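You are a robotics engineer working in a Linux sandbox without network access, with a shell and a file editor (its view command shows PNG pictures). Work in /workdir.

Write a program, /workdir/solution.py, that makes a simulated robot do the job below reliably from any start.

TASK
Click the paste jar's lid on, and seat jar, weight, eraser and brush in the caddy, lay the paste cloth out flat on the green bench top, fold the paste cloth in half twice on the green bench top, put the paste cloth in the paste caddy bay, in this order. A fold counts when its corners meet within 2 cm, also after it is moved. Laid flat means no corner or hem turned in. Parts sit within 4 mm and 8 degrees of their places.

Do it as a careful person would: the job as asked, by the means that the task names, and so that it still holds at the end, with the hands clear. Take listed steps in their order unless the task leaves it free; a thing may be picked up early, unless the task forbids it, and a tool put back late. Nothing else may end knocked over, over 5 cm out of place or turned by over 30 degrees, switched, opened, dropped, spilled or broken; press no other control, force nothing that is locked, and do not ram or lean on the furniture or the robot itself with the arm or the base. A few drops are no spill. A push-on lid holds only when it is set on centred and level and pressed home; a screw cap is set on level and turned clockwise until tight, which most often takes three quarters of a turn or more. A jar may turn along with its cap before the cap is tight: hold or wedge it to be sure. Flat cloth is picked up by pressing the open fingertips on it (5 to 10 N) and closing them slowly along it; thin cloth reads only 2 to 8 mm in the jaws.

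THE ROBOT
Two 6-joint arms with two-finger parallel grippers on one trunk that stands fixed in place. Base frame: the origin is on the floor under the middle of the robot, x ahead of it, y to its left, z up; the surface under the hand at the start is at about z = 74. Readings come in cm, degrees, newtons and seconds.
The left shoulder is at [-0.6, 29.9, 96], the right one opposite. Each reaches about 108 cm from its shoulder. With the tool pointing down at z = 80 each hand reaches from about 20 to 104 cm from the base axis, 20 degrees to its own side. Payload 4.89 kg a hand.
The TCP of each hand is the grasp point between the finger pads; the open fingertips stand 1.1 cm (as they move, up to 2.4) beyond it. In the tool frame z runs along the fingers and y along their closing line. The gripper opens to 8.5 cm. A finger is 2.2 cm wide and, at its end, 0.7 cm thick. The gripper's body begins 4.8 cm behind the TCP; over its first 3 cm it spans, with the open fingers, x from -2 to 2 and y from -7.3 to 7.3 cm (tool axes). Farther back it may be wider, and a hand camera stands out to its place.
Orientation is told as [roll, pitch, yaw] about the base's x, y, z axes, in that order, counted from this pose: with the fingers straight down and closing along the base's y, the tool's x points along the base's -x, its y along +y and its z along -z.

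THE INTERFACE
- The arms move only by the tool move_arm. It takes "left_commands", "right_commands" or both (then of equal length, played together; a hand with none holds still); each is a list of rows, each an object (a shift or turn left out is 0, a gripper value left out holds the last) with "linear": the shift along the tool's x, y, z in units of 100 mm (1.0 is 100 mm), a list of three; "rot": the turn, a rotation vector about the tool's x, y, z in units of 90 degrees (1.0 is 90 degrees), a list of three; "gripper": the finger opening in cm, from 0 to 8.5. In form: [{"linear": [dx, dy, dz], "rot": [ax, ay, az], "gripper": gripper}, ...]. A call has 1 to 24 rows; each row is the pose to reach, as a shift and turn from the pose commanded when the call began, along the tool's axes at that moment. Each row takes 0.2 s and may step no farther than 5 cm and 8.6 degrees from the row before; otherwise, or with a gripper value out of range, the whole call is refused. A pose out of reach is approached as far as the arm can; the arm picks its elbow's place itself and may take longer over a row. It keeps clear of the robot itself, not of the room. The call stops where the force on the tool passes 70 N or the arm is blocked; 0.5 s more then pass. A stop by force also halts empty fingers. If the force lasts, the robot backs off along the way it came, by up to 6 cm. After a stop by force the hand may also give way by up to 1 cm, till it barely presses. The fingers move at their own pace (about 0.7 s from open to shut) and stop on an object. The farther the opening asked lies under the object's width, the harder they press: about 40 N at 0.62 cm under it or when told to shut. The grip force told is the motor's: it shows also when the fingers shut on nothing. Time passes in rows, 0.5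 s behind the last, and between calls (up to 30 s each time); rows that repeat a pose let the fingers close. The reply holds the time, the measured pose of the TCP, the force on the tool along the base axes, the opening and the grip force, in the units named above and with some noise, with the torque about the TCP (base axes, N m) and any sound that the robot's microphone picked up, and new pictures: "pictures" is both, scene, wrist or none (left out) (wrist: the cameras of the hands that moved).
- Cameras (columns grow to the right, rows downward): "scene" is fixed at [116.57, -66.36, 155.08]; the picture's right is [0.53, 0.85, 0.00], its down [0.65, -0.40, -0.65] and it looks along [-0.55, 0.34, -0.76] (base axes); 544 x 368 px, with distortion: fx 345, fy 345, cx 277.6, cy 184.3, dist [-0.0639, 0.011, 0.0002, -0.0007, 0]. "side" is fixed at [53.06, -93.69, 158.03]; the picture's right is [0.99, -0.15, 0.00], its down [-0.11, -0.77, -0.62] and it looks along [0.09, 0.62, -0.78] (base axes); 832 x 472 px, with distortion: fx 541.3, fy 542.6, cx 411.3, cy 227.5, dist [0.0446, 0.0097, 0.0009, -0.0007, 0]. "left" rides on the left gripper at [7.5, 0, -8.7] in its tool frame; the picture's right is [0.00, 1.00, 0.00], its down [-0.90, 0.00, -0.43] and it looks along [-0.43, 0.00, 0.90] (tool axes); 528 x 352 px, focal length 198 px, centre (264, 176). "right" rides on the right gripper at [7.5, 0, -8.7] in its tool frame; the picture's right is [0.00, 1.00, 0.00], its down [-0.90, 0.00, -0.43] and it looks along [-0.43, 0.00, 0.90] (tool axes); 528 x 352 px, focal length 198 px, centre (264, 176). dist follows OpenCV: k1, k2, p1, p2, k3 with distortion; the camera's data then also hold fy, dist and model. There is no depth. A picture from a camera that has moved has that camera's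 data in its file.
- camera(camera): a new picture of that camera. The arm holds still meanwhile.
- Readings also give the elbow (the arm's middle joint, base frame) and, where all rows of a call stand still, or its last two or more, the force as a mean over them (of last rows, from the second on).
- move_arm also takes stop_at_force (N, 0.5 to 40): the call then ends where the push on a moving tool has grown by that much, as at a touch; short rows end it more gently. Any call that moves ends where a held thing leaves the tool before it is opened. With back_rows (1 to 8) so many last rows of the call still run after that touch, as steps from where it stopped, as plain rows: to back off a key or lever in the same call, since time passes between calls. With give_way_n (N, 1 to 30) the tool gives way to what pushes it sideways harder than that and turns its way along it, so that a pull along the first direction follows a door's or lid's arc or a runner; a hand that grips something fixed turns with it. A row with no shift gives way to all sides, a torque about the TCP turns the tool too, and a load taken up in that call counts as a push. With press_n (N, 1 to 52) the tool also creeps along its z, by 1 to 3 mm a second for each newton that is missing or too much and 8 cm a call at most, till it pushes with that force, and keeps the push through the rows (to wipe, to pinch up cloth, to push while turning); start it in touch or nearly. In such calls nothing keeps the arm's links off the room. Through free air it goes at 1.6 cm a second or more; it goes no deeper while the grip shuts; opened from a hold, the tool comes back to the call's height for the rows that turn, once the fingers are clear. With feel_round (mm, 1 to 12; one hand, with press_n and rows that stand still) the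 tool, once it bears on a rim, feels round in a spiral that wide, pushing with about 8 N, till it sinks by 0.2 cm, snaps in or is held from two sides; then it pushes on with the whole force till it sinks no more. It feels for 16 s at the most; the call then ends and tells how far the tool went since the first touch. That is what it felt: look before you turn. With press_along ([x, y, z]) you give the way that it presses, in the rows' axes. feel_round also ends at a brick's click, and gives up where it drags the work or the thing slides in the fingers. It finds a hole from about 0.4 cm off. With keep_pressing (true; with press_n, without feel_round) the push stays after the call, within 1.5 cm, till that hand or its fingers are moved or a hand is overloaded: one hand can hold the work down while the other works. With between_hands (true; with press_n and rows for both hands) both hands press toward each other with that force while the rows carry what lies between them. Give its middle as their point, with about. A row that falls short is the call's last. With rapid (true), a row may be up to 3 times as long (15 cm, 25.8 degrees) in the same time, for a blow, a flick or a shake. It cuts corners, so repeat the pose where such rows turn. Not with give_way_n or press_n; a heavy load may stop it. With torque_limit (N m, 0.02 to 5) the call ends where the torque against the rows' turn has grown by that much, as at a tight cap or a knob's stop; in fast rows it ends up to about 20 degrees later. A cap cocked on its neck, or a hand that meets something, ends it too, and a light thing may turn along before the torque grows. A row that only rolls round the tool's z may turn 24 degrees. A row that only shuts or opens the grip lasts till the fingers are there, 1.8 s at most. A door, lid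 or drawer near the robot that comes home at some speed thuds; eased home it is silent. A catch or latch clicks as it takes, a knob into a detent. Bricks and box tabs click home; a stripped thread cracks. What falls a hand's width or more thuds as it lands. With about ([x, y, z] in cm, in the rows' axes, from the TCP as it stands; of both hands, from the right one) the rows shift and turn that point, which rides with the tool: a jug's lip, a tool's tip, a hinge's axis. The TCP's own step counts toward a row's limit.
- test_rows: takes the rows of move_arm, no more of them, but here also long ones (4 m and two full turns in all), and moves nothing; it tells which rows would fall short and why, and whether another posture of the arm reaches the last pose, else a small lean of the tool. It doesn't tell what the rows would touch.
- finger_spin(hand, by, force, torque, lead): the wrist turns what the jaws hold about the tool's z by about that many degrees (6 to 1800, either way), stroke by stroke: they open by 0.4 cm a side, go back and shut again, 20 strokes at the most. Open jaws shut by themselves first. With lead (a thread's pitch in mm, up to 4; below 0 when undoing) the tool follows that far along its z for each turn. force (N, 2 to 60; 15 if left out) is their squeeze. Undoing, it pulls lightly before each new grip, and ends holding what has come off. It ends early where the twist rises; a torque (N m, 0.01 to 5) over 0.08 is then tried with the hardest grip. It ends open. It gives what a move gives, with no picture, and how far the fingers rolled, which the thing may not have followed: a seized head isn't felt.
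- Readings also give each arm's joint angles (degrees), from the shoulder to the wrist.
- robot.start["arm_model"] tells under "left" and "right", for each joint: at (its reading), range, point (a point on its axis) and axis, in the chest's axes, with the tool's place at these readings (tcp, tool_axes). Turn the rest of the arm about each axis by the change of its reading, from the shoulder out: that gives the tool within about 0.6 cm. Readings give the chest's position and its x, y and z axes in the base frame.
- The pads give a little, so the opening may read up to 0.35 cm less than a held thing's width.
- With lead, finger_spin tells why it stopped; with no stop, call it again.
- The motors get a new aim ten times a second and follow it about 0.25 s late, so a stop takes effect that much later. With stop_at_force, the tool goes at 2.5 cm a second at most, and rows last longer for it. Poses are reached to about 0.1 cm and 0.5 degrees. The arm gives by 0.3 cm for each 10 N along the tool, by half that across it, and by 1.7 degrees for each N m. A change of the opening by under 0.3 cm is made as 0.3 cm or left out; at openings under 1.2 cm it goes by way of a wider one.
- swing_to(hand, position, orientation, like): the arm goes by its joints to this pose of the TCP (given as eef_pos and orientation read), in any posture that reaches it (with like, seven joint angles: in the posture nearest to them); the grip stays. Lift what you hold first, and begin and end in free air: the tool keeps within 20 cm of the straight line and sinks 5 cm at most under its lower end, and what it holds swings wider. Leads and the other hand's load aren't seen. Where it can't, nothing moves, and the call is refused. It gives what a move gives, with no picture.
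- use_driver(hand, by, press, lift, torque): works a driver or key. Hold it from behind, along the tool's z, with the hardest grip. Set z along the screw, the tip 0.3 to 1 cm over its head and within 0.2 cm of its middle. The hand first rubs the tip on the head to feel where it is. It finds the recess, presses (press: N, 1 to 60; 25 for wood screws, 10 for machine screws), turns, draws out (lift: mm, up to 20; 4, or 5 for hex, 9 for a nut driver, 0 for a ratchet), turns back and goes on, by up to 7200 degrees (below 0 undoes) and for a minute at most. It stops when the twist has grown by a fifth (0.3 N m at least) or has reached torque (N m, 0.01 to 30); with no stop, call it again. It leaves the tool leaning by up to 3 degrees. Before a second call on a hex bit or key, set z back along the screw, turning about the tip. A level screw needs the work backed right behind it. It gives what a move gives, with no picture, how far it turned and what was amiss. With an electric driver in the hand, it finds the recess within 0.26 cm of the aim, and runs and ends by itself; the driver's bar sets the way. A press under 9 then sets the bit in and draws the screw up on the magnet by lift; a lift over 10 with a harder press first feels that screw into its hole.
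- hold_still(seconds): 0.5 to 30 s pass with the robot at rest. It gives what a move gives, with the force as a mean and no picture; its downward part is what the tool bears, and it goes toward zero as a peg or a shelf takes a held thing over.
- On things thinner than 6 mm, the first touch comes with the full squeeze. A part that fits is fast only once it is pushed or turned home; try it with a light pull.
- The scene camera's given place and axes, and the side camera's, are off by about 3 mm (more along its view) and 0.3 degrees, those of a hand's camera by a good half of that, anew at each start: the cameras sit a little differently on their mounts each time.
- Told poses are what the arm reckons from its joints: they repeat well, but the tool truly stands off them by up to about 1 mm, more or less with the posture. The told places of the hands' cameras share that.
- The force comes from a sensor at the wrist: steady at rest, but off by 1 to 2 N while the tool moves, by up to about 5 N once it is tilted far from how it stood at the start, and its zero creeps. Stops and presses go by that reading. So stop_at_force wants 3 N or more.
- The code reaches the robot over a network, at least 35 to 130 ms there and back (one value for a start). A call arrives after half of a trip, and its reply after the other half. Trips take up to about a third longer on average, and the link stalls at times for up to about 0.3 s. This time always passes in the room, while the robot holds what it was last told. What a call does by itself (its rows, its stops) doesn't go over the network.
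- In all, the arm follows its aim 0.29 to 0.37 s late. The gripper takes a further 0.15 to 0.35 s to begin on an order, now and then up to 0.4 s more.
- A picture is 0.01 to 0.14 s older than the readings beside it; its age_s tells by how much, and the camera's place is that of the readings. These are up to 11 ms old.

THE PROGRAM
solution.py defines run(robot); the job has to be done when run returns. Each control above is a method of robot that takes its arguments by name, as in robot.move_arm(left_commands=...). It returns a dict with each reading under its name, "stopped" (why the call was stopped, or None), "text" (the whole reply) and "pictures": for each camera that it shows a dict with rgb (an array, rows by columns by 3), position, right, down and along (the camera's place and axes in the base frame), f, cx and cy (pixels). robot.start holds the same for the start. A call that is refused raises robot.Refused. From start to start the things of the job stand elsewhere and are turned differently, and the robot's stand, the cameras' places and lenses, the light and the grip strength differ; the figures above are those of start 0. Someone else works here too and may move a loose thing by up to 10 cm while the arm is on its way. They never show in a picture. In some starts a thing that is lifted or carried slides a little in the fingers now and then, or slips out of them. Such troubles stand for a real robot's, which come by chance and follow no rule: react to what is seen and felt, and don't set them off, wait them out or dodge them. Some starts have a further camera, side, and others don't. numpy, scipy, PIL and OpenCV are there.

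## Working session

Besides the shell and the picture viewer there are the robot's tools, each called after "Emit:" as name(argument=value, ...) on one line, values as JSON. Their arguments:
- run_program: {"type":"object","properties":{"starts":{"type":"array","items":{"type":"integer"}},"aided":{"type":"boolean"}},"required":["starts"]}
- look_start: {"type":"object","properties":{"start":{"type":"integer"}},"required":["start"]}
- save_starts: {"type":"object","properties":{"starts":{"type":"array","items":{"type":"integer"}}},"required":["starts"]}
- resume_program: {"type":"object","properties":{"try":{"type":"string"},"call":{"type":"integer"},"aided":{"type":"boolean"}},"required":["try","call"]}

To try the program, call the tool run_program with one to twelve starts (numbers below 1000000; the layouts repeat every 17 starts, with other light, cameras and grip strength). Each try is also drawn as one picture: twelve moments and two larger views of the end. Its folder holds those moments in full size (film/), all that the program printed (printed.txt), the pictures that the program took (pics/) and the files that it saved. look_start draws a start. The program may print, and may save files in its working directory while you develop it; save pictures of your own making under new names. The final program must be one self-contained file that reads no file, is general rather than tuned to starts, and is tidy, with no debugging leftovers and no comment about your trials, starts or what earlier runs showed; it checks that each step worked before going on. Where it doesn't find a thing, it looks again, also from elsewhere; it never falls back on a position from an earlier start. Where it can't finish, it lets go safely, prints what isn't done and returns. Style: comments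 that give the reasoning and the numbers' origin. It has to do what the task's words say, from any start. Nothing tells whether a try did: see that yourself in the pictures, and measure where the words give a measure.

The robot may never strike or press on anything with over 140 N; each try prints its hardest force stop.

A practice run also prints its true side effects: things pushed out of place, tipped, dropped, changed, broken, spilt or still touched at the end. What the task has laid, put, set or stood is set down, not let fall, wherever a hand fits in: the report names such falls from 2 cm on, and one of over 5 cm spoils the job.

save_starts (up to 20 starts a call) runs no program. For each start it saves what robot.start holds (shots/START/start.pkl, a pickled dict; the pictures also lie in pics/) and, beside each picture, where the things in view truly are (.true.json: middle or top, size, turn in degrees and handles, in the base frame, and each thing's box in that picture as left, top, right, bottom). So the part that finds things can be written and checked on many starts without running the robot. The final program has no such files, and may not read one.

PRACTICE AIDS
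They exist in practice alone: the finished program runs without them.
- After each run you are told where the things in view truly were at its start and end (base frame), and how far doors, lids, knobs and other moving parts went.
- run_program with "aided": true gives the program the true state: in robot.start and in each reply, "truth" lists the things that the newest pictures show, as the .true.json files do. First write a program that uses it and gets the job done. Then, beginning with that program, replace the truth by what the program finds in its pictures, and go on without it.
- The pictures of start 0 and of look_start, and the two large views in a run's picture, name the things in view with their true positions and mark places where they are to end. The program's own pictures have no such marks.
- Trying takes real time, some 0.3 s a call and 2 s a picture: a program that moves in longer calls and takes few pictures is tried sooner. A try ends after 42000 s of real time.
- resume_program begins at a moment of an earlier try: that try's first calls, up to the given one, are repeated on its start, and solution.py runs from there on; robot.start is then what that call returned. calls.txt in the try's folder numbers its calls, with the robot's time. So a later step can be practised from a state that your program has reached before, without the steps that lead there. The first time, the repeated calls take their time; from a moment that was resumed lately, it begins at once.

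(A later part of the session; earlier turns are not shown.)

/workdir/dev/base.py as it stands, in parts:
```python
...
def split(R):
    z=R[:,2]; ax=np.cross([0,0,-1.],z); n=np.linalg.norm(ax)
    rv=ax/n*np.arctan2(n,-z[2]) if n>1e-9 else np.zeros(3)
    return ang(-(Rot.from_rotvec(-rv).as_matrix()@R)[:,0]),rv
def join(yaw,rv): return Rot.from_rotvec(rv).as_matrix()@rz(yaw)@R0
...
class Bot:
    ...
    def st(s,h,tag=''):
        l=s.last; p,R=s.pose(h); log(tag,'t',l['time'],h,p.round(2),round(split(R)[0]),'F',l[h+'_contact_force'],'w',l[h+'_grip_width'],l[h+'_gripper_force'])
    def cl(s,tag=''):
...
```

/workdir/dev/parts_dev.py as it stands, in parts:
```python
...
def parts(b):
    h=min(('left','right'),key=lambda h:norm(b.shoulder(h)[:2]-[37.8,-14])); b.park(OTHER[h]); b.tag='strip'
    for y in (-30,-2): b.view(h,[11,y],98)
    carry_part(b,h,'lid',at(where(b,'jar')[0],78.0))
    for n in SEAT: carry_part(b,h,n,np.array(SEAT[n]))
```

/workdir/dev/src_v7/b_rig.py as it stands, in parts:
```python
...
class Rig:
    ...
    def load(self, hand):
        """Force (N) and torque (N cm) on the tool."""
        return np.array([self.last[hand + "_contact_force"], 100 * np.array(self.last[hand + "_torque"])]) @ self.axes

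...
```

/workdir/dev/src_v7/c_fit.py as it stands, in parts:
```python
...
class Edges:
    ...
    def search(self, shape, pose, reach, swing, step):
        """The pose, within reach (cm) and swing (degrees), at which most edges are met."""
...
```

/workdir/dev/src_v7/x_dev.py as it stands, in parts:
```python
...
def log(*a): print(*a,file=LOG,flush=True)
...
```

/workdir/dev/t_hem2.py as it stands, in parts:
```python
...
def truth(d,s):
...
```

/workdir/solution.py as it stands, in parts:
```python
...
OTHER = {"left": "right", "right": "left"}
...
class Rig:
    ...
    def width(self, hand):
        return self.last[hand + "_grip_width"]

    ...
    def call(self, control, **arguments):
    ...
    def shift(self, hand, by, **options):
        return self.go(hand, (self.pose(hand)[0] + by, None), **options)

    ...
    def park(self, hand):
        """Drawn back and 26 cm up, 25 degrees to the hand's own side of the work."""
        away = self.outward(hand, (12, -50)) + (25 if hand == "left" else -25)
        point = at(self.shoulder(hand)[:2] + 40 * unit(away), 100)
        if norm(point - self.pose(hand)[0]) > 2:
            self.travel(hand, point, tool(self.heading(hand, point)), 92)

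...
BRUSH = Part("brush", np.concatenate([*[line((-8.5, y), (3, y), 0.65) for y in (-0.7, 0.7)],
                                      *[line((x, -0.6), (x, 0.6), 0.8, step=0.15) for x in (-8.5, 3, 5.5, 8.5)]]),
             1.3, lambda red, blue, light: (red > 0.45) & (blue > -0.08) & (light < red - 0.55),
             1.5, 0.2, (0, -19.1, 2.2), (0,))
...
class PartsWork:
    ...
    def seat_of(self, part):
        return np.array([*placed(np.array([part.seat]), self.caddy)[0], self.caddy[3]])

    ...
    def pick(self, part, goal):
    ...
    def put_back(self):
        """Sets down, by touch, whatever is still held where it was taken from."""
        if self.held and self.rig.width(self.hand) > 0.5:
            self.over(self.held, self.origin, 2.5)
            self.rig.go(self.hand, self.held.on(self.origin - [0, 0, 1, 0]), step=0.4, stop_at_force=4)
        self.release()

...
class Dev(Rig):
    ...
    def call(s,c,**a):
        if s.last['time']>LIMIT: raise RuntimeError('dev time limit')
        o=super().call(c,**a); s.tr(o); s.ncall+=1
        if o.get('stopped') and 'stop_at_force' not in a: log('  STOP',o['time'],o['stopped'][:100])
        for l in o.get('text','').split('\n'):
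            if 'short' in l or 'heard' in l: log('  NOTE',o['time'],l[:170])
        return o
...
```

```bash
cd /workdir; cat dev/src/c_fit.py | head -150; cat dev/e_drop.py
```

```text
# ---------------------------------------------------------------- fitting shapes to pictures

FINGER_ROW = 195    # in a hand's picture the fingertips begin just below this row


def line(a, b, z, foot=False, step=0.5):
    """Edge points as rows of x, y, z, the edge's direction, and whether it is at the foot."""
    a, b = np.array(a, float), np.array(b, float)
    count = max(3, round(norm(b - a) / step))
    return np.array([[*(a + (b - a) * (k + 1) / (count + 1)), z, *(b - a) / norm(b - a), foot] for k in range(count)])


def box(x, y, z, foot=False, step=0.5):
    corners = [(x[0], y[0]), (x[1], y[0]), (x[1], y[1]), (x[0], y[1])]
    return np.concatenate([line(a, b, z, foot, step) for a, b in zip(corners, corners[1:] + corners[:1])])


def ring(radius, z, foot=False, centre=(0, 0)):
    return np.array([[*(centre + radius * unit(a)), z, *unit(a + 90), foot] for a in range(0, 360, 10)])


def placed(shape, pose):
    """The points of a shape whose origin is at pose: x, y, z and its turn about the vertical."""
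    return shape[:, :3] @ spin(pose[3]).T + pose[:3]


def remounted(shot, error):
    """A picture's camera, shifted and turned along its own axes by six numbers (cm, degrees)."""
    axes = np.array([shot["right"], shot["down"], shot["along"]])
    right, down, along = Rotation.from_rotvec(error[3:], degrees=True).as_matrix().T @ axes
    return {**shot, "position": shot["position"] + error[:3] @ axes, "right": right, "down": down, "along": along}


class Edges:
    """The colour edges of a picture. Hue counts more than light, which shadows change too."""

    def __init__(self, shot, blur=0.9, rows=FINGER_ROW):
        self.shot, self.rows = shot, min(rows, len(shot["rgb"]) - 3)
        red, blue, light = tints(shot["rgb"].astype(np.float32) + 40)
        smooth = cv2.GaussianBlur(np.dstack([light, 2 * red, 2 * blue]), (0, 0), blur)
        self.slopes = [np.float32(blur * slope) for slope in np.gradient(smooth, axis=(1, 0))]

    def visible(self, shape, pose):
        """The part of a shape that the picture can show, and the edges' normals in it."""
        points, along = placed(shape, pose), np.pad(turned(shape[:, 3:5], pose[3]), ((0, 0), (0, 1)))
        pixels = project(self.shot, points)
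        facing = np.cross(self.shot["position"] - points, along)[:, 2] > 0
        keep = (facing | (shape[:, 5] == 0)) & np.all(
            (pixels > 3) & (pixels < [self.shot["rgb"].shape[1] - 3, self.rows]), 1)
        way = project(self.shot, points[keep] + 0.01 * along[keep]) - pixels[keep]
        return shape[keep], way[:, ::-1] * [1, -1] / np.linalg.norm(way, axis=1, keepdims=True)

    def strength(self, pixels, normals):
        """How sharply the colour changes across an edge at these pixels, and not along it."""
        at_pixels = np.float32(pixels - 0.5)
        du, dv = (cv2.remap(slope, at_pixels, None, cv2.INTER_LINEAR) for slope in self.slopes)
        u, v = normals[:, :1], normals[:, 1:]
        across, along = np.linalg.norm(du * u + dv * v, axis=-1), np.linalg.norm(dv * u - du * v, axis=-1)
        return np.maximum(across - 0.6 * along, 0)

    def search(self, shape, pose, reach, swing, step):
        """The pose, within reach (cm) and swing (degrees), at which most edges are met."""
        size = np.linalg.norm(shape[:, :2], axis=1).mean()
        line_of = np.linspace(-reach, reach, 2 * round(reach / step) + 1)
        shifts = np.array([[x, y, 0] for x in line_of for y in line_of])
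        best = 0.0, np.array(pose, float)
        for turn in np.linspace(-swing, swing, 2 * round(np.radians(swing) * size / step) + 1):
            trial = pose + np.array([0, 0, 0, turn])
            part, normals = self.visible(shape, trial)
            if len(part) > 12:
                found = self.strength(project(self.shot, placed(part, trial) + shifts[:, None]), normals)
                scores = (found / (found + 0.07)).mean(1)
                if scores.max() > best[0]:
                    best = scores.max(), trial + [*shifts[scores.argmax()], 0]
        return best[1]

    def matches(self, shape, pose, reach):
        """Pairs points of the shape with the sharpest edge within reach (pixels) across them."""
        part, normals = self.visible(shape, pose)
        if len(part) == 0:
            return part, normals, normals, np.zeros(0)
        steps = np.arange(-reach, reach + 0.01, 0.25)
        pixels = project(self.shot, placed(part, pose))
        found = ndimage.gaussian_filter1d(self.strength(pixels + steps[:, None, None] * normals, normals), 1.5, 0, mode="nearest")
        peak, every = found.argmax(0), np.arange(len(part))
        inner = np.clip(peak, 1, len(steps) - 2)
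        before, top, after = (found[inner + k, every] for k in (-1, 0, 1))
        offset = steps[inner] + 0.125 * np.clip((after - before) / (2 * top - before - after + 1e-9), -2, 2)
        return part, normals, pixels + offset[:, None] * normals, (peak == inner) * top / (top + 0.02)


def adjust(pairs, shots, pose, leeway, width):
    """Robust least squares over paired edge points. The unknowns are the pose and the camera's
    error (see remounted), each held to its first value within its leeway."""
    start = values = np.array([*pose, *np.zeros(6)])
    weights = np.concatenate([pair[3] for pair in pairs])

    def misses(v):
        return np.concatenate([((project(remounted(shot, v[4:]), placed(part, v[:4])) - target) * normals).sum(1)
                               for shot, (part, normals, target, _) in zip(shots, pairs)])

    for width in (3 * width, width):
        # Pixels along one edge err alike, so each counts as known to 1.5 pixels only.
        trust = weights / np.hypot(1, misses(values) / width) / 1.5
        values = least_squares(lambda v: np.append(trust * misses(v), (v - start) / leeway),
                               values, x_scale=leeway, max_nfev=4).x
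    found = (np.abs(misses(values)) < 1) & (weights > 0.4)
    return values[:4], found.sum() / max(len(found), 20), values[4:]


def settle(edges, shape, pose, swing, rise=0):
    """Draws a pose that is right to about two pixels onto the edges."""
    leeway = np.array([1, 1, rise, swing, *np.zeros(6)]) + 1e-4
    for width in (3, 2, 1.5):
        pose, share, _ = adjust([edges.matches(shape, pose, width)], [edges.shot], pose, leeway, 0.3 * width)
    return pose, share


def fit(shot, shape, pose, reach, swing=0, rise=0, rows=FINGER_ROW):
    """The pose of a shape near a guess, and the share of its edges that bear it out. It may lie
    within reach (cm) aside, swing (degrees) turned and rise (cm) higher or lower. The search
    steps by three pixels on a blurred picture, then by one."""
    pixel = norm(shot["position"] - pose[:3]) / shot["f"]
    size = np.linalg.norm(shape[:, :2], axis=1).mean()
    coarse, sharp, fits = Edges(shot, 2.2, rows), Edges(shot, 0.9, rows), []
    for lift in np.linspace(-rise, rise, 2 * round(rise / 0.4) + 1):
        found = coarse.search(shape, pose + np.array([0, 0, lift, 0]), reach, swing, 3 * pixel)
        found = sharp.search(shape, found, 5 * pixel, min(swing, np.degrees(3 * pixel / size)), pixel)
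        fits.append(settle(sharp, shape, found, swing, rise))
    return max(fits, key=lambda found: found[1])


def calibrate(shots, shape, pose):
    """A hand camera's error, from pictures of one shape taken with the wrist rolled differently.
    The leeways are the interface's figures for how differently a camera sits."""
    poses = [fit(shot, shape, pose, 2.5, 3, 0.8)[0] for shot in shots]
    error = np.zeros(6)
    for width in (2, 2, 1.5):
        pairs = [Edges(remounted(shot, error)).matches(shape, seen, width) for shot, seen in zip(shots, poses)]
        pose, share, error = adjust(pairs, shots, pose, np.array([2, 2, 1e-4, 5, 0.2, 0.2, 0.4, 0.2, 0.2, 0.2]), 0.6)
        poses = [pose] * len(shots)
    return pose, share, error

_mc=PartsWork.measure_caddy; DONE=set(); RNG=np.random.default_rng(startno())
def mc(s,part,axes):
    if part in DONE: return _mc(s,part,axes)
    DONE.add(part); rig,h=s.rig,s.hand; k=SEATED.index(part); mode=(startno()+k)%3
    if k<2 and mode==1 and startno()%2: mode=2
    p,R=rig.pose(h); y,le=yaw_and_lean(R)
    if mode==2:
        a=rig.outward(h,s.origin)+RNG.uniform(-100,100); t=62 if k<2 else 25; t=t+(15 if part is WEIGHT else 0)
        yaw=y+wrap(rig.facing(h,s.origin,a+90)-y); R=tool(yaw,t*unit(a)) if k>=2 else tool(rig.facing(h,s.origin,a),t*unit(a))
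        rig.go(h,rig.within_reach(h,at(s.origin,91),rig.pose(h)[1])); rig.go(h,rig.within_reach(h,at(s.origin,85 if k<2 else 87),R))
    else:
        to=[RNG.uniform(25,36),RNG.uniform(-6,3)] if mode==0 else [RNG.uniform(20,33),RNG.uniform(-18,-8)]
        rig.go(h,rig.within_reach(h,at(to,87),R))
    rig.grip(h,8.5); rig.rise(h,4); rig.grip(h,0); rig.last[h+'_grip_width']=0; rig.cam('scene','dropped'); log('DROP',part.name,mode,rig.where(part.name).round(1),rig.offset(part.name))
    raise Trouble('dropped on purpose')
PartsWork.measure_caddy=mc
def work(rig,parts,to_do):
    calibrate_hand(rig,parts); persist(parts.close_jar,parts.put_back)
    for part in SEATED:
        try: persist(lambda: parts.seat(part), parts.put_back,4)
        except Trouble as t: log('GAVE UP',t); parts.handled.discard(part)
    parts.displaced()
```

```bash
cd /workdir; python3 - <<'E'
import pickle,cv2,numpy as np,glob
L=[]
for r in ['033_start441','032_start420','034_start445']:
  row=[]
  for tag in ['close_brush','caddy_brush','set_brush']:
    for f in sorted(glob.glob('runs/%s/*%s.pkl'%(r,tag))):
        p=pickle.load(open(f,'rb')); t=p['truth']['paste brush']; print(f[5:],t['tilt'],t['size'],t['foot_top_z'],p['hand'][2])
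    im=p['rgb'][...,::-1]
    c=im[50:270,164:364] if tag!='caddy_brush' else im[110:330,164:364]
    row.append(cv2.resize(c,None,fx=1.8,fy=1.8,interpolation=cv2.INTER_CUBIC))
  L.append(np.hstack(row))
cv2.imwrite('dev/m1.png',np.vstack(L))
E
for r in 033_start441 032_start420; do grep -A6 'took brush' runs/$r/log.txt | cut -c1-150; done
python3 - <<'E'
import pickle,glob
for d in sorted(glob.glob('/workdir/runs/03[234]_start*')):
    o=[]
    for f in sorted(glob.glob(d+'/*_brush.pkl')):
        if 'seek' in f or 'over' in f: continue
        p=pickle.load(open(f,'rb')); t=p['truth']['paste brush']; o.append('%s:%s/%.2f'%(f.split('/')[-1][5:8],t['tilt'],p['hand'][2]))
    print(d[-3:],*o)
E
```

```text
033_start441/p037_close_brush.pkl 0 [1.5, 17.0, 1.3] [74.0, 75.3] 8.51
033_start441/p038_caddy_brush.pkl 30 [1.5, 17.0, 1.3] [87.5, 89.5] 1.29
033_start441/p039_set_brush.pkl 30 [1.5, 17.0, 1.3] [75.9, 77.9] 8.51
032_start420/p050_close_brush.pkl 0 [1.5, 17.0, 1.3] [74.0, 75.3] 8.52
032_start420/p051_caddy_brush.pkl 0 [1.5, 17.0, 1.3] [87.3, 88.7] 1.48
032_start420/p053_caddy_brush.pkl 1 [1.5, 17.0, 1.3] [87.4, 88.7] 1.48
032_start420/p052_set_brush.pkl 0 [1.5, 17.0, 1.3] [76.2, 77.5] 8.52
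032_start420/p054_set_brush.pkl 60 [1.5, 17.0, 1.3] [75.9, 77.8] 8.48
034_start445/p041_close_brush.pkl 0 [1.5, 17.0, 1.3] [74.0, 75.3] 8.48
034_start445/p042_caddy_brush.pkl 4 [1.5, 17.0, 1.3] [87.1, 89.6] 1.48
034_start445/p043_set_brush.pkl 0 [1.5, 17.0, 1.3] [76.2, 77.5] 8.48
took brush 1.48 hold 66 0 0
slip -0.0
saw caddy q0.62 [-0.18 -0.02] 0.1
  down 0.5 [ 0.5  0.2 -0.8] [-0.07 -0.06] z76.8 tilt30
  touch -0.34 [ 0.7 -1.   7.4] [-6.6  0.5] [0.   0.01] z76.0 tilt30
SET brush [-0.07 -0.06] z75.9 tilt30
saw brush q0.00 [-0.06  0.13] -0.9
took brush 1.48 hold 127 0 0
slip -0.4
saw caddy q0.67 [-0.09  0.11] -0.4
  touch 0.01 [-1.8 -1.1  6.5] [2.4 0.6] [-0.42  0.15] z76.2 tilt0
SET brush [-0.42  0.15] z76.2 tilt0
saw brush q0.00 [-0.09  0.14] -0.4
took brush 1.52 hold 0 0 0
slip -0.2
saw caddy q0.63 [-0.14  0.12] -0.4
  touch -0.31 [-2.6 -1.2  8. ] [ 2.2 -0. ] [-0.14  0.15] z75.8 tilt32
SET brush [-0.14  0.01] z75.9 tilt60
saw brush q0.00 [-0.15  0.16] 0.6
saw tray q0.44 [-0.26 -0.09] -1.1
420 clo:0/8.52 cad:0/1.48 set:0/8.52 cad:1/1.48 set:60/8.48
421 clo:0/8.47 cad:0/1.48 set:0/8.51
422 clo:0/8.51 cad:0/1.48 set:0/8.51
423 clo:0/8.48 cad:5/1.48 set:0/8.48
424 clo:0/8.51 cad:1/1.48 set:0/8.47
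425 clo:0/8.53 cad:0/1.48 set:0/8.53
426 clo:0/8.53 cad:9/1.50 set:6/8.47
427 clo:0/8.53 cad:4/1.49 set:0/8.49
428 clo:0/8.47 cad:4/1.50 set:0/8.53
429 clo:0/8.52 cad:0/1.48 set:0/8.52
430 clo:0/8.52 cad:1/1.47 set:0/8.49
431 clo:0/8.47 cad:0/1.49 set:0/8.52
432 clo:0/8.53 cad:5/1.49 set:0/8.53
433 clo:0/8.52 cad:0/1.48 set:0/8.52
434 clo:0/8.47 cad:12/1.45 set:0/8.53
435 clo:0/8.48 cad:0/1.49 set:0/8.53
436 clo:0/8.47 cad:11/1.48 set:0/8.51
437 clo:0/8.53 cad:0/1.48 set:0/8.53 cad:0/1.48 set:0/8.53
438 clo:0/8.46 cad:1/1.48 set:0/8.50 cad:0/1.48 set:0/8.46 cad:1/1.48 set:0/8.50 fet:0/8.50 clo:0/8.50 cad:7/1.48 set:0/8.50 cad:0/1.48 set:0/8.46
439
440 clo:0/8.52 cad:4/1.48 set:0/8.52
441 clo:0/8.51 cad:30/1.29 set:30/8.51
442 clo:0/8.51 cad:0/1.48 set:0/8.51
443 clo:0/8.51 cad:4/1.48 set:0/8.51
444 clo:0/8.52 cad:8/1.48 set:0/8.52
445 clo:0/8.48 cad:4/1.48 set:0/8.48
446 clo:0/8.53 cad:0/1.50 set:0/8.53
447 clo:0/8.48 cad:0/1.48 set:0/8.53
448 clo:0/8.51 cad:0/1.48 set:0/8.51
449 clo:0/8.47 cad:30/1.27 set:0/8.52
450 clo:0/8.53 cad:1/1.47 set:0/8.48
451 clo:0/8.53 cad:1/1.48 set:0/8.50 cad:0/1.48 set:0/8.53 cad:1/1.48 set:1/8.53
452 clo:0/8.52 cad:0/1.48 set:0/8.52
453 clo:0/8.51 cad:12/1.47 set:0/8.51
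454 clo:0/8.53 cad:0/1.49 set:0/8.53 cad:0/1.49 set:0/8.53 cad:1/1.49 set:0/8.53
455 clo:0/8.51 cad:0/1.47 set:0/8.51
```

View /workdir/dev/m1.png

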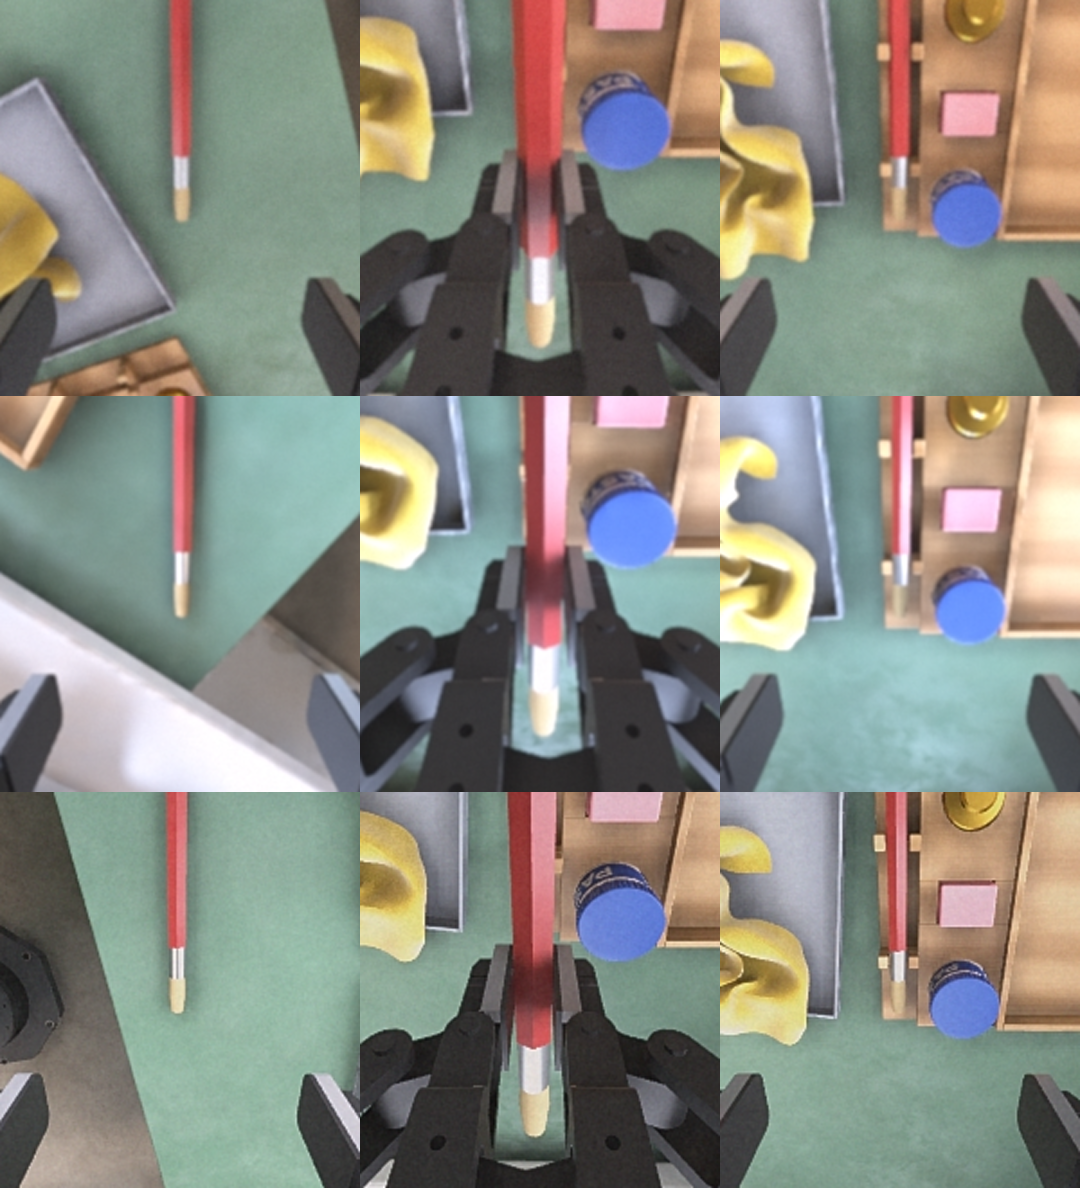

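```bash
cd /workdir; python3 - <<'E'
import pickle,glob,re,numpy as np
for d in sorted(glob.glob('/workdir/runs/0*_start4*')):
    if d.split('/')[-1][:3] not in ('028','032','033','034'): continue
    F=sorted(glob.glob(d+'/*caddy_brush.pkl'))
    if not F: continue
    p=pickle.load(open(F[0],'rb')); t=p['truth']['paste brush']; h=t['foot_top_z'][1]-t['foot_top_z'][0]
    L=open(d+'/log.txt').read()
    m=re.search(r'saw brush q\S+ \[\s*(\S+)\s+(\S+)\s*\] (\S+)\ntook brush (\S+) hold (\S+) (\S+) \S+\nslip (\S+)',L)
    if not m: continue
    e=np.array([float(m[1]),float(m[2])]); a=np.radians(float(m[5])+90)
    print(d[-3:],'tilt',t['tilt'],'h %.1f'%h,'roll' if h<1.3+0.12*t['tilt'] and t['tilt']>1 else '    ','w',m[4],p['hand'][2],'lat %.2f'%(e@[np.cos(a),np.sin(a)]),'dyaw',m[3],'lean',m[6],'slip',m[7],'z %.2f'%(t['centre'][2]-p['hand'][1][0][2]))
E
```

```text
400 tilt 0 h 1.3      w 1.49 1.49 lat 0.07 dyaw 0.3 lean 0 slip -0.2 z -1.97
401 tilt 1 h 1.4      w 1.49 1.49 lat 0.04 dyaw -0.5 lean 0 slip -0.0 z -2.00
402 tilt 10 h 4.3      w 1.48 1.48 lat 0.01 dyaw -0.0 lean 0 slip -0.0 z -1.90
403 tilt 9 h 1.6 roll w 1.48 1.48 lat 0.19 dyaw -0.3 lean 0 slip -0.4 z -1.83
404 tilt 1 h 1.4      w 1.47 1.47 lat 0.05 dyaw -0.3 lean 0 slip -0.0 z -1.90
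405 tilt 0 h 1.4      w 1.48 1.48 lat 0.03 dyaw -0.1 lean 0 slip -0.0 z -1.91
406 tilt 4 h 2.5      w 1.48 1.48 lat -0.06 dyaw 0.3 lean 0 slip -0.2 z -1.87
407 tilt 0 h 1.4      w 1.48 1.48 lat -0.10 dyaw -0.6 lean 0 slip -0.0 z -1.91
408 tilt 1 h 1.4      w 1.47 1.47 lat -0.03 dyaw -0.1 lean 0 slip -0.2 z -1.90
409 tilt 4 h 2.4      w 1.48 1.48 lat 0.07 dyaw 0.2 lean 0 slip -0.2 z -1.92
410 tilt 4 h 2.5      w 1.48 1.48 lat -0.02 dyaw 0.6 lean 0 slip -0.6 z -2.05
420 tilt 0 h 1.4      w 1.48 1.48 lat 0.10 dyaw -0.5 lean 0 slip -0.4 z -1.97
421 tilt 0 h 1.3      w 1.48 1.48 lat 0.08 dyaw -0.4 lean 0 slip -0.2 z -2.04
422 tilt 0 h 1.4      w 1.48 1.48 lat -0.01 dyaw 0.3 lean 0 slip -0.2 z -1.97
423 tilt 5 h 2.5      w 1.48 1.48 lat -0.02 dyaw 0.5 lean 0 slip -0.0 z -1.95
424 tilt 1 h 1.5      w 1.48 1.48 lat -0.03 dyaw -0.4 lean 0 slip -0.0 z -1.91
425 tilt 0 h 1.4      w 1.48 1.48 lat 0.06 dyaw -0.4 lean 0 slip -0.2 z -1.93
426 tilt 9 h 2.7      w 1.5 1.5 lat 0.02 dyaw 0.2 lean 0 slip -0.2 z -1.88
427 tilt 4 h 2.4      w 1.49 1.49 lat 0.09 dyaw 0.2 lean 0 slip -0.2 z -1.98
428 tilt 4 h 2.6      w 1.5 1.5 lat -0.01 dyaw 0.2 lean 0 slip -0.2 z -1.95
429 tilt 0 h 1.4      w 1.48 1.48 lat 0.00 dyaw 0.3 lean 0 slip -0.2 z -1.92
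430 tilt 1 h 1.4      w 1.47 1.47 lat 0.05 dyaw 0.2 lean 0 slip -0.2 z -1.92
431 tilt 0 h 1.4      w 1.49 1.49 lat -0.02 dyaw -0.4 lean 0 slip -0.0 z -1.90
432 tilt 5 h 1.6 roll w 1.49 1.49 lat 0.02 dyaw -0.6 lean 0 slip -0.2 z -1.95
433 tilt 0 h 1.4      w 1.48 1.48 lat -0.09 dyaw -0.4 lean 0 slip -0.2 z -1.92
434 tilt 12 h 1.6 roll w 1.48 1.45 lat -0.05 dyaw -0.2 lean 0 slip -0.0 z -1.82
435 tilt 0 h 1.3      w 1.49 1.49 lat 0.11 dyaw -0.4 lean 0 slip -0.2 z -1.94
436 tilt 11 h 4.4      w 1.48 1.48 lat 0.02 dyaw -0.0 lean 0 slip -0.2 z -2.01
437 tilt 0 h 1.3      w 1.48 1.48 lat 0.02 dyaw -0.1 lean 0 slip -0.4 z -1.95
438 tilt 1 h 1.5      w 1.48 1.48 lat 0.08 dyaw -0.1 lean 0 slip -0.2 z -1.95
440 tilt 4 h 2.5      w 1.48 1.48 lat -0.15 dyaw 0.4 lean 0 slip -0.0 z -1.78
441 tilt 30 h 2.0 roll w 1.48 1.29 lat 0.05 dyaw -0.3 lean 0 slip -0.0 z -1.51
442 tilt 0 h 1.4      w 1.48 1.48 lat -0.15 dyaw -0.3 lean 0 slip -0.4 z -1.99
443 tilt 4 h 2.5      w 1.48 1.48 lat -0.00 dyaw 0.3 lean 0 slip -0.2 z -1.85
444 tilt 8 h 2.6      w 1.48 1.48 lat 0.14 dyaw 0.6 lean 0 slip -0.0 z -1.84
445 tilt 4 h 2.5      w 1.48 1.48 lat -0.16 dyaw -0.3 lean 0 slip -0.4 z -1.99
446 tilt 0 h 1.4      w 1.5 1.5 lat -0.02 dyaw 0.2 lean 0 slip -0.2 z -2.02
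447 tilt 0 h 1.3      w 1.48 1.48 lat -0.04 dyaw 0.3 lean 0 slip -0.2 z -1.97
448 tilt 0 h 1.4      w 1.48 1.48 lat 0.02 dyaw -0.1 lean 0 slip -0.0 z -1.98
449 tilt 30 h 1.9 roll w 1.48 1.27 lat -0.02 dyaw -0.7 lean 0 slip 0.2 z -1.68
450 tilt 1 h 1.5      w 1.47 1.47 lat 0.04 dyaw -0.3 lean 0 slip -0.0 z -1.90
451 tilt 1 h 1.4      w 1.48 1.48 lat -0.01 dyaw 0.1 lean 0 slip -0.2 z -1.91
452 tilt 0 h 1.4      w 1.48 1.48 lat 0.11 dyaw -0.0 lean 0 slip -0.4 z -2.03
453 tilt 12 h 4.3      w 1.47 1.47 lat -0.02 dyaw 0.3 lean 0 slip -0.2 z -1.82
454 tilt 0 h 1.3      w 1.49 1.49 lat 0.03 dyaw -0.4 lean 0 slip -0.2 z -1.95
455 tilt 0 h 1.4      w 1.47 1.47 lat 0.04 dyaw -0.0 lean 0 slip -0.2 z -1.90
```

```bash
cd /workdir; cat > dev/e_roll.py <<'E'
def work(rig,parts,to_do):
    h=parts.hand; rig.park(OTHER[h]); g=rig.grip
    for opening in (0,1.2):
        rig.grip=lambda hands,o,**k: g(hands,opening if o==0 else o,**k)
        hold=parts.pick(BRUSH,parts.seat_of(BRUSH)); parts.handled.clear(); t0=rig.last['time']; o=[]
        for k in range(7):
            rig.call('camera',camera=h); t=rig.truth['paste brush']
            o.append('%.0fs %d/%.1f w%.2f F%.0f'%(rig.last['time']-t0,t['tilt'],t['foot_top_z'][1]-t['foot_top_z'][0],rig.width(h),rig.last[h+'_gripper_force']))
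            if rig.width(h)<1.33: break
            rig.shift(h,[3,0,3]); rig.shift(h,[-3,0,-3]); rig.call('hold_still',seconds=2)
        log('ROLL',opening,' | '.join(o)); parts.put_back()
E
./mk.sh ../e_roll.py; cat mk.sh; grep -n "def work" solution.py
```

```text
#!/bin/bash
# ./mk.sh -> dev build with logging; ./mk.sh final -> clean build
cd /workdir/dev/src
if [ "$1" = final ]; then cat a_geom.py b_rig.py c_view.py c_fit.py d_things.py d_parts.py e_cloth.py f_run.py | grep -v '#D$' > /workdir/solution.py
else cat a_geom.py b_rig.py c_view.py c_fit.py d_things.py d_parts.py e_cloth.py x_dev.py f_run.py "$@" > /workdir/solution.py; fi
cd /workdir; python3 -m py_compile solution.py; python3 -m pyflakes solution.py 2>/dev/null | head
1767:def work(rig, parts, to_do):
1810:def work(rig,parts,to_do):
```

Emit:
run_program(starts=[441,449,434,403,432,444], aided=true)

```text
start 441: the program ran to its end; ended at 129 s after 94 calls; force stops 0; side effects: none; picture: runs/035_start441/film.png
truly, at the start (base frame, cm): paste jar middle [90.1, -8.5, 76.4], turned -155.0 degrees; brass weight middle [58.4, -33.6, 76.1], turned -109.0 degrees; eraser middle [82.1, -23.3, 75.4], turned -100.0 degrees; paste brush middle [52.9, -46.3, 74.6], turned -68.0 degrees; jar lid middle [66.1, -27.9, 74.6], turned -102.0 degrees; paste cloth middle [73.7, -58.9, 75.8], its own corners [[73.4, -51.1, 74.5], [61.7, -60.1, 74.5], [75.1, -71.2, 77.0], [81.1, -61.4, 74.1]], 44% lying open; green bench top top [66.5, -72.1, 74.0], turned -135.0 degrees; paste caddy bay top [95.5, -31.7, 74.8], turned -135.0 degrees; letter k block middle [58.3, -68.5, 76.0], turned -135.0 degrees; letter m block middle [54.9, -71.9, 76.0], turned -135.0 degrees; drip tray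 middle [68.9, -55.4, 74.9], turned -133.0 degrees; type spacer middle [51.5, -75.3, 75.8], turned -135.0 degrees; letter o block middle [61.7, -71.9, 76.0], turned -135.0 degrees; letter r block middle [58.3, -75.3, 76.0], turned -135.0 degrees; type board middle [58.3, -75.3, 74.6], turned -135.0 degrees; letter e block middle [54.9, -78.7, 76.0], turned -135.0 degrees
truly, at the end (base frame, cm): paste jar middle [90.1, -8.5, 76.4], turned -155.0 degrees; brass weight middle [58.4, -33.6, 76.1], turned -109.0 degrees; eraser middle [82.1, -23.3, 75.4], turned -100.0 degrees; paste brush middle [52.9, -46.5, 74.6], turned -69.0 degrees; jar lid middle [66.1, -27.9, 74.6], turned -102.0 degrees; paste cloth middle [73.7, -58.9, 75.8], its own corners [[73.4, -51.1, 74.5], [61.7, -60.1, 74.5], [75.1, -71.2, 77.0], [81.1, -61.4, 74.1]], 44% lying open; green bench top top [66.5, -72.1, 74.0], turned -135.0 degrees; paste caddy bay top [95.5, -31.7, 74.8], turned -135.0 degrees; type spacer middle [51.5, -75.3, 75.8], turned -135.0 degrees; letter m block middle [54.9, -71.9, 76.0], turned -135.0 degrees; type chase middle [41.8, -87.6, 75.5], turned -135.0 degrees; letter e block middle [54.9, -78.7, 76.0], turned -135.0 degrees; letter k block middle [58.3, -68.5, 76.0], turned -135.0 degrees; letter r block middle [58.3, -75.3, 76.0], turned -135.0 degrees; type board middle [58.3, -75.3, 74.6], turned -135.0 degrees; letter o block middle [61.7, -71.9, 76.0], turned -135.0 degrees
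truly, parts that move: second right window handle turns from 0 (shut) to 90 (open) degrees: 0 at the start, 0 to 0 on the way, 0 at the end

start 449: the program ran to its end; ended at 133 s after 100 calls; force stops 0; side effects: none; picture: runs/035_start449/film.png
truly, at the start (base frame, cm): paste jar middle [85.5, -9.5, 76.4], turned -24.0 degrees; brass weight middle [73.1, -29.3, 76.1], turned -139.0 degrees; eraser middle [59.8, -43.3, 75.4], turned -147.0 degrees; paste brush middle [64.1, -25.0, 74.6], turned -32.0 degrees; jar lid middle [68.6, -38.6, 74.6], turned -93.0 degrees; paste cloth middle [73.7, -52.9, 75.7], its own corners [[69.2, -49.0, 75.4], [63.6, -46.4, 77.8], [74.8, -67.5, 74.5], [84.7, -55.4, 74.5]], 47% lying open; green bench top top [70.0, -68.6, 74.0], turned -135.0 degrees; paste caddy bay top [99.1, -28.2, 74.8], turned -135.0 degrees; letter k block middle [61.9, -65.0, 76.0], turned -135.0 degrees; letter m block middle [58.5, -68.4, 76.0], turned -135.0 degrees; type spacer middle [55.1, -71.8, 75.8], turned -135.0 degrees; letter o block middle [65.3, -68.4, 76.0], turned -135.0 degrees; letter r block middle [61.9, -71.8, 76.0], turned -135.0 degrees; type board middle [61.9, -71.8, 74.6], turned -135.0 degrees; letter e block middle [58.5, -75.2, 76.0], turned -135.0 degrees; drip tray middle [75.8, -54.8, 74.9], turned -139.0 degrees
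truly, at the end (base frame, cm): paste jar middle [85.5, -9.5, 76.4], turned -24.0 degrees; brass weight middle [73.1, -29.3, 76.1], turned -139.0 degrees; eraser middle [59.8, -43.3, 75.4], turned -147.0 degrees; paste brush middle [64.3, -25.3, 74.6], turned -33.0 degrees; jar lid middle [68.6, -38.6, 74.6], turned -93.0 degrees; paste cloth middle [73.7, -52.9, 75.7], its own corners [[69.2, -49.0, 75.4], [63.6, -46.4, 77.8], [74.8, -67.5, 74.5], [84.7, -55.4, 74.5]], 47% lying open; green bench top top [70.0, -68.6, 74.0], turned -135.0 degrees; paste caddy bay top [99.1, -28.2, 74.8], turned -135.0 degrees; type spacer middle [55.1, -71.8, 75.8], turned -135.0 degrees; letter m block middle [58.5, -68.4, 76.0], turned -135.0 degrees; type chase middle [45.3, -84.1, 75.5], turned -135.0 degrees; letter k block middle [61.9, -65.0, 76.0], turned -135.0 degrees; letter r block middle [61.9, -71.8, 76.0], turned -135.0 degrees; type board middle [61.9, -71.8, 74.6], turned -135.0 degrees; letter o block middle [65.3, -68.4, 76.0], turned -135.0 degrees; letter e block middle [33.6, -93.3, 76.0], turned -135.0 degrees
truly, parts that move: second right window handle turns from 0 (shut) to 90 (open) degrees: 0 at the start, 0 to 0 on the way, 0 at the end

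start 434: the program ran to its end; ended at 102 s after 87 calls; force stops 0; side effects: none; picture: runs/035_start434/film.png
truly, at the start (base frame, cm): paste jar middle [76.3, -28.4, 76.4], turned -100.0 degrees; brass weight middle [72.1, -13.9, 76.1], turned -80.0 degrees; eraser middle [61.6, -41.5, 75.4], turned -149.0 degrees; paste brush middle [68.0, -26.6, 74.6], turned -38.0 degrees; jar lid middle [50.8, -42.9, 74.6], turned -5.0 degrees; paste cloth middle [69.2, -62.0, 76.1], its own corners [[69.8, -54.3, 74.5], [58.3, -63.8, 74.5], [63.3, -65.2, 78.3], [76.5, -64.0, 74.1]], 35% lying open; green bench top top [62.9, -75.7, 74.0], turned -135.0 degrees; paste caddy bay top [92.0, -35.3, 74.8], turned -135.0 degrees; letter k block middle [54.8, -72.1, 76.0], turned -135.0 degrees; letter m block middle [51.4, -75.4, 76.0], turned -135.0 degrees; drip tray middle [66.2, -58.6, 74.9], turned -139.0 degrees
truly, at the end (base frame, cm): paste jar middle [76.3, -28.4, 76.4], turned -100.0 degrees; brass weight middle [72.1, -13.9, 76.1], turned -80.0 degrees; eraser middle [61.6, -41.5, 75.4], turned -149.0 degrees; paste brush middle [67.4, -26.4, 74.6], turned -38.0 degrees; jar lid middle [50.8, -42.9, 74.6], turned -5.0 degrees; paste cloth middle [69.2, -62.0, 76.1], its own corners [[69.8, -54.3, 74.5], [58.3, -63.8, 74.5], [63.3, -65.2, 78.3], [76.5, -64.0, 74.1]], 35% lying open; green bench top top [62.9, -75.7, 74.0], turned -135.0 degrees; paste caddy bay top [92.0, -35.3, 74.8], turned -135.0 degrees; type spacer middle [48.0, -78.8, 75.8], turned -135.0 degrees; letter m block middle [51.4, -75.4, 76.0], turned -135.0 degrees; letter k block middle [54.8, -72.1, 76.0], turned -135.0 degrees; letter e block middle [51.4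, -82.2, 76.0], turned -135.0 degrees; letter r block middle [54.8, -78.8, 76.0], turned -135.0 degrees; type chase middle [38.3, -91.1, 75.5], turned -135.0 degrees; type board middle [54.8, -78.8, 74.6], turned -135.0 degrees; letter o block middle [58.2, -75.4, 76.0], turned -135.0 degrees
truly, parts that move: second right window handle turns from 0 (shut) to 90 (open) degrees: 0 at the start, 0 to 0 on the way, 0 at the end

start 403: the program ran to its end; ended at 140 s after 105 calls; force stops 0; side effects: none; picture: runs/035_start403/film.png
truly, at the start (base frame, cm): paste jar middle [51.1, -40.9, 76.4], turned -26.0 degrees; brass weight middle [60.2, -32.2, 76.1], turned 35.0 degrees; eraser middle [62.9, -41.2, 75.4], turned 179.0 degrees; paste brush middle [78.3, -19.6, 74.6], turned -8.0 degrees; jar lid middle [72.9, -31.5, 74.6], turned 154.0 degrees; paste cloth middle [65.8, -65.5, 75.9], its own corners [[66.1, -57.5, 74.5], [54.5, -67.2, 74.5], [59.7, -70.9, 76.0], [72.8, -68.0, 75.5]], 38% lying open; green bench top top [59.4, -79.2, 74.0], turned -135.0 degrees; paste caddy bay top [88.5, -38.8, 74.8], turned -135.0 degrees; drip tray middle [62.6, -63.9, 74.9], turned -133.0 degrees; letter k block middle [51.3, -75.6, 76.0], turned -135.0 degrees; letter m block middle [47.9, -79.0, 76.0], turned -135.0 degrees; letter o block middle [54.7, -79.0, 76.0], turned -135.0 degrees; letter r block middle [51.3, -82.4, 76.0], turned -135.0 degrees; type spacer middle [44.5, -82.4, 75.8], turned -135.0 degrees; type board middle [51.3, -82.4, 74.6], turned -135.0 degrees; letter e block middle [47.9, -85.8, 76.0], turned -135.0 degrees
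truly, at the end (base frame, cm): paste jar middle [51.1, -40.9, 76.4], turned -26.0 degrees; brass weight middle [60.2, -32.2, 76.1], turned 35.0 degrees; eraser middle [62.9, -41.2, 75.4], turned 179.0 degrees; paste brush middle [78.0, -19.5, 74.6], turned -9.0 degrees; jar lid middle [72.9, -31.5, 74.6], turned 154.0 degrees; paste cloth middle [65.8, -65.5, 75.9], its own corners [[66.1, -57.5, 74.5], [54.5, -67.2, 74.5], [59.7, -70.9, 76.0], [72.8, -68.0, 75.5]], 38% lying open; green bench top top [59.4, -79.2, 74.0], turned -135.0 degrees; paste caddy bay top [88.5, -38.8, 74.8], turned -135.0 degrees; type spacer middle [44.5, -82.4, 75.8], turned -135.0 degrees; letter m block middle [47.9, -79.0, 76.0], turned -135.0 degrees; letter e block middle [47.9, -85.8, 76.0], turned -135.0 degrees; letter k block middle [51.3, -75.6, 76.0], turned -135.0 degrees; type chase middle [34.7, -94.7, 75.5], turned -135.0 degrees; letter r block middle [51.3, -82.4, 76.0], turned -135.0 degrees; type board middle [51.3, -82.4, 74.6], turned -135.0 degrees; letter o block middle [54.7, -79.0, 76.0], turned -135.0 degrees
truly, parts that move: second right window handle turns from 0 (shut) to 90 (open) degrees: 0 at the start, 0 to 0 on the way, 0 at the end

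start 432: the program ran to its end; ended at 125 s after 101 calls; force stops 0; side effects: none; picture: runs/035_start432/film.png
truly, at the start (base frame, cm): paste jar middle [85.5, -9.5, 76.4], turned -24.0 degrees; brass weight middle [73.1, -29.3, 76.1], turned -139.0 degrees; eraser middle [59.8, -43.3, 75.4], turned -147.0 degrees; paste brush middle [64.1, -25.0, 74.6], turned -32.0 degrees; jar lid middle [68.6, -38.6, 74.6], turned -93.0 degrees; paste cloth middle [73.7, -52.9, 75.7], its own corners [[69.2, -49.0, 75.4], [63.6, -46.4, 77.8], [74.8, -67.5, 74.5], [84.7, -55.4, 74.5]], 47% lying open; green bench top top [70.0, -68.6, 74.0], turned -135.0 degrees; paste caddy bay top [99.1, -28.2, 74.8], turned -135.0 degrees; letter m block middle [58.5, -68.4, 76.0], turned -135.0 degrees; type spacer middle [55.1, -71.8, 75.8], turned -135.0 degrees; letter k block middle [61.9, -65.0, 76.0], turned -135.0 degrees; letter e block middle [58.5, -75.2, 76.0], turned -135.0 degrees; letter r block middle [61.9, -71.8, 76.0], turned -135.0 degrees; letter o block middle [65.3, -68.4, 76.0], turned -135.0 degrees; type board middle [61.9, -71.8, 74.6], turned -135.0 degrees
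truly, at the end (base frame, cm): paste jar middle [85.5, -9.5, 76.4], turned -24.0 degrees; brass weight middle [73.1, -29.3, 76.1], turned -139.0 degrees; eraser middle [59.8, -43.3, 75.4], turned -147.0 degrees; paste brush middle [64.0, -25.0, 74.6], turned -33.0 degrees; jar lid middle [68.6, -38.6, 74.6], turned -93.0 degrees; paste cloth middle [73.7, -52.9, 75.7], its own corners [[69.2, -49.0, 75.4], [63.6, -46.4, 77.8], [74.8, -67.5, 74.5], [84.7, -55.4, 74.5]], 47% lying open; green bench top top [70.0, -68.6, 74.0], turned -135.0 degrees; paste caddy bay top [99.1, -28.2, 74.8], turned -135.0 degrees; type spacer middle [55.1, -71.8, 75.8], turned -135.0 degrees; letter m block middle [58.5, -68.4, 76.0], turned -135.0 degrees; type chase middle [45.3, -84.1, 75.5], turned -135.0 degrees; letter e block middle [58.5, -75.2, 76.0], turned -135.0 degrees; letter k block middle [61.9, -65.0, 76.0], turned -135.0 degrees; letter r block middle [61.9, -71.8, 76.0], turned -135.0 degrees; type board middle [61.9, -71.8, 74.6], turned -135.0 degrees; letter o block middle [65.3, -68.4, 76.0], turned -135.0 degrees
truly, parts that move: second right window handle turns from 0 (shut) to 90 (open) degrees: 0 at the start, 0 to 0 on the way, 0 at the end

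start 444: the program ran to its end; ended at 131 s after 108 calls; force stops 0; side effects: none; picture: runs/035_start444/film.png
truly, at the start (base frame, cm): paste jar middle [70.4, 33.2, 76.4], turned 74.0 degrees; brass weight middle [73.6, 20.4, 76.1], turned -116.0 degrees; eraser middle [73.8, 8.6, 75.4], turned -140.0 degrees; paste brush middle [61.3, 33.9, 74.6], turned 166.0 degrees; jar lid middle [64.5, 14.3, 74.6], turned -54.0 degrees; paste cloth middle [93.3, 5.0, 76.0], its own corners [[87.9, 10.7, 74.5], [85.6, -3.8, 74.5], [96.3, -4.8, 76.4], [101.0, 9.2, 75.8]], 42% lying open; green bench top top [98.0, -9.0, 74.0], turned -90.0 degrees; paste caddy bay top [90.0, 40.1, 74.8], turned -90.0 degrees; second right window handle middle [63.6, 67.8, 117.7], turned to 0.0 degrees (shut 0.0, open 90.0); letter k block middle [89.7, -12.2, 76.0], turned -90.0 degrees; letter m block middle [89.7, -17.0, 76.0], turned -90.0 degrees
truly, at the end (base frame, cm): paste jar middle [70.4, 33.2, 76.4], turned 74.0 degrees; brass weight middle [73.6, 20.4, 76.1], turned -116.0 degrees; eraser middle [73.8, 8.6, 75.4], turned -140.0 degrees; paste brush middle [61.4, 33.9, 74.6], turned 167.0 degrees; jar lid middle [64.5, 14.3, 74.6], turned -54.0 degrees; paste cloth middle [93.3, 5.0, 76.0], its own corners [[87.9, 10.7, 74.5], [85.6, -3.8, 74.5], [96.3, -4.8, 76.4], [101.0, 9.2, 75.8]], 42% lying open; green bench top top [98.0, -9.0, 74.0], turned -90.0 degrees; paste caddy bay top [90.0, 40.1, 74.8], turned -90.0 degrees; second right window handle middle [63.6, 67.8, 117.7], turned to 0.0 degrees (shut 0.0, open 90.0)
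truly, parts that move: second right window handle turns from 0 (shut) to 90 (open) degrees: 0 at the start, 0 to 0 on the way, 0 at the end
```

```bash
cd /workdir; for d in runs/035_start*; do echo ${d##*start}; grep -h -E '^ROLL|TROUBLE|ABORT|STOP' $d/log.txt | cut -c1-260; done
```

```text
403
ROLL 0 0s 0/1.3 w1.48 F39 | 5s 0/1.3 w1.48 F39 | 10s 0/1.3 w1.48 F38 | 16s 0/1.3 w1.48 F39 | 21s 0/1.3 w1.48 F39 | 26s 0/1.3 w1.48 F38 | 31s 0/1.3 w1.48 F39
ROLL 1.2 0s 0/1.3 w1.48 F18 | 5s 0/1.3 w1.48 F19 | 10s 0/1.3 w1.48 F18 | 16s 0/1.4 w1.48 F19 | 21s 0/1.3 w1.48 F18 | 26s 0/1.3 w1.48 F18 | 31s 4/1.5 w1.48 F19
432
ROLL 0 0s 0/1.3 w1.49 F26 | 5s 0/1.3 w1.49 F25 | 10s 0/1.3 w1.49 F26 | 14s 0/1.3 w1.49 F25 | 19s 7/1.5 w1.49 F26 | 24s 7/1.6 w1.49 F26 | 28s 7/1.5 w1.49 F26
ROLL 1.2 0s 0/1.3 w1.49 F17 | 5s 0/1.3 w1.49 F18 | 10s 0/1.3 w1.49 F18 | 14s 0/1.3 w1.49 F18 | 19s 0/1.3 w1.49 F18 | 24s 0/1.3 w1.49 F18 | 28s 0/1.3 w1.49 F18
434
ROLL 0 0s 0/1.3 w1.48 F44 | 5s 0/1.3 w1.48 F45 | 10s 30/2.0 w1.27 F44
ROLL 1.2 0s 60/2.0 w1.48 F18 | 5s 55/2.0 w1.48 F17 | 10s 55/2.0 w1.48 F18 | 15s 55/2.0 w1.48 F18 | 20s 55/2.0 w1.48 F18 | 24s 55/2.0 w1.48 F18 | 29s 54/2.0 w1.48 F17
441
ROLL 0 0s 0/1.3 w1.48 F38 | 5s 0/1.3 w1.48 F39 | 10s 0/1.4 w1.48 F38 | 16s 0/1.4 w1.48 F39 | 21s 0/1.3 w1.48 F39 | 26s 0/1.3 w1.48 F39 | 31s 0/1.3 w1.48 F39
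ROLL 1.2 0s 0/1.3 w1.48 F18 | 5s 0/1.3 w1.48 F18 | 10s 0/1.3 w1.48 F19 | 16s 0/1.3 w1.48 F18 | 21s 0/1.3 w1.48 F19 | 26s 5/1.5 w1.48 F18 | 31s 5/1.5 w1.48 F18
444
ROLL 0 0s 0/1.3 w1.48 F28 | 5s 0/1.3 w1.48 F28 | 10s 0/1.3 w1.48 F27 | 15s 0/1.3 w1.48 F28 | 20s 0/1.3 w1.48 F28 | 25s 0/1.3 w1.48 F28 | 30s 0/1.3 w1.48 F28
ROLL 1.2 0s 0/1.3 w1.48 F15 | 5s 0/1.3 w1.48 F15 | 10s 0/1.3 w1.48 F15 | 15s 0/1.3 w1.48 F15 | 20s 0/1.3 w1.48 F15 | 25s 0/1.3 w1.48 F15 | 30s 0/1.3 w1.48 F15
449
ROLL 0 0s 0/1.3 w1.48 F43 | 6s 0/1.3 w1.48 F43 | 11s 0/1.3 w1.48 F43 | 16s 0/1.3 w1.48 F43 | 21s 0/1.3 w1.48 F43 | 26s 0/1.3 w1.48 F43 | 31s 0/1.3 w1.48 F43
ROLL 1.2 0s 0/1.3 w1.48 F17 | 6s 0/1.3 w1.48 F17 | 11s 0/1.3 w1.48 F17 | 16s 0/1.3 w1.48 F17 | 21s 0/1.3 w1.48 F18 | 26s 0/1.4 w1.48 F17 | 31s 0/1.3 w1.48 F18
```

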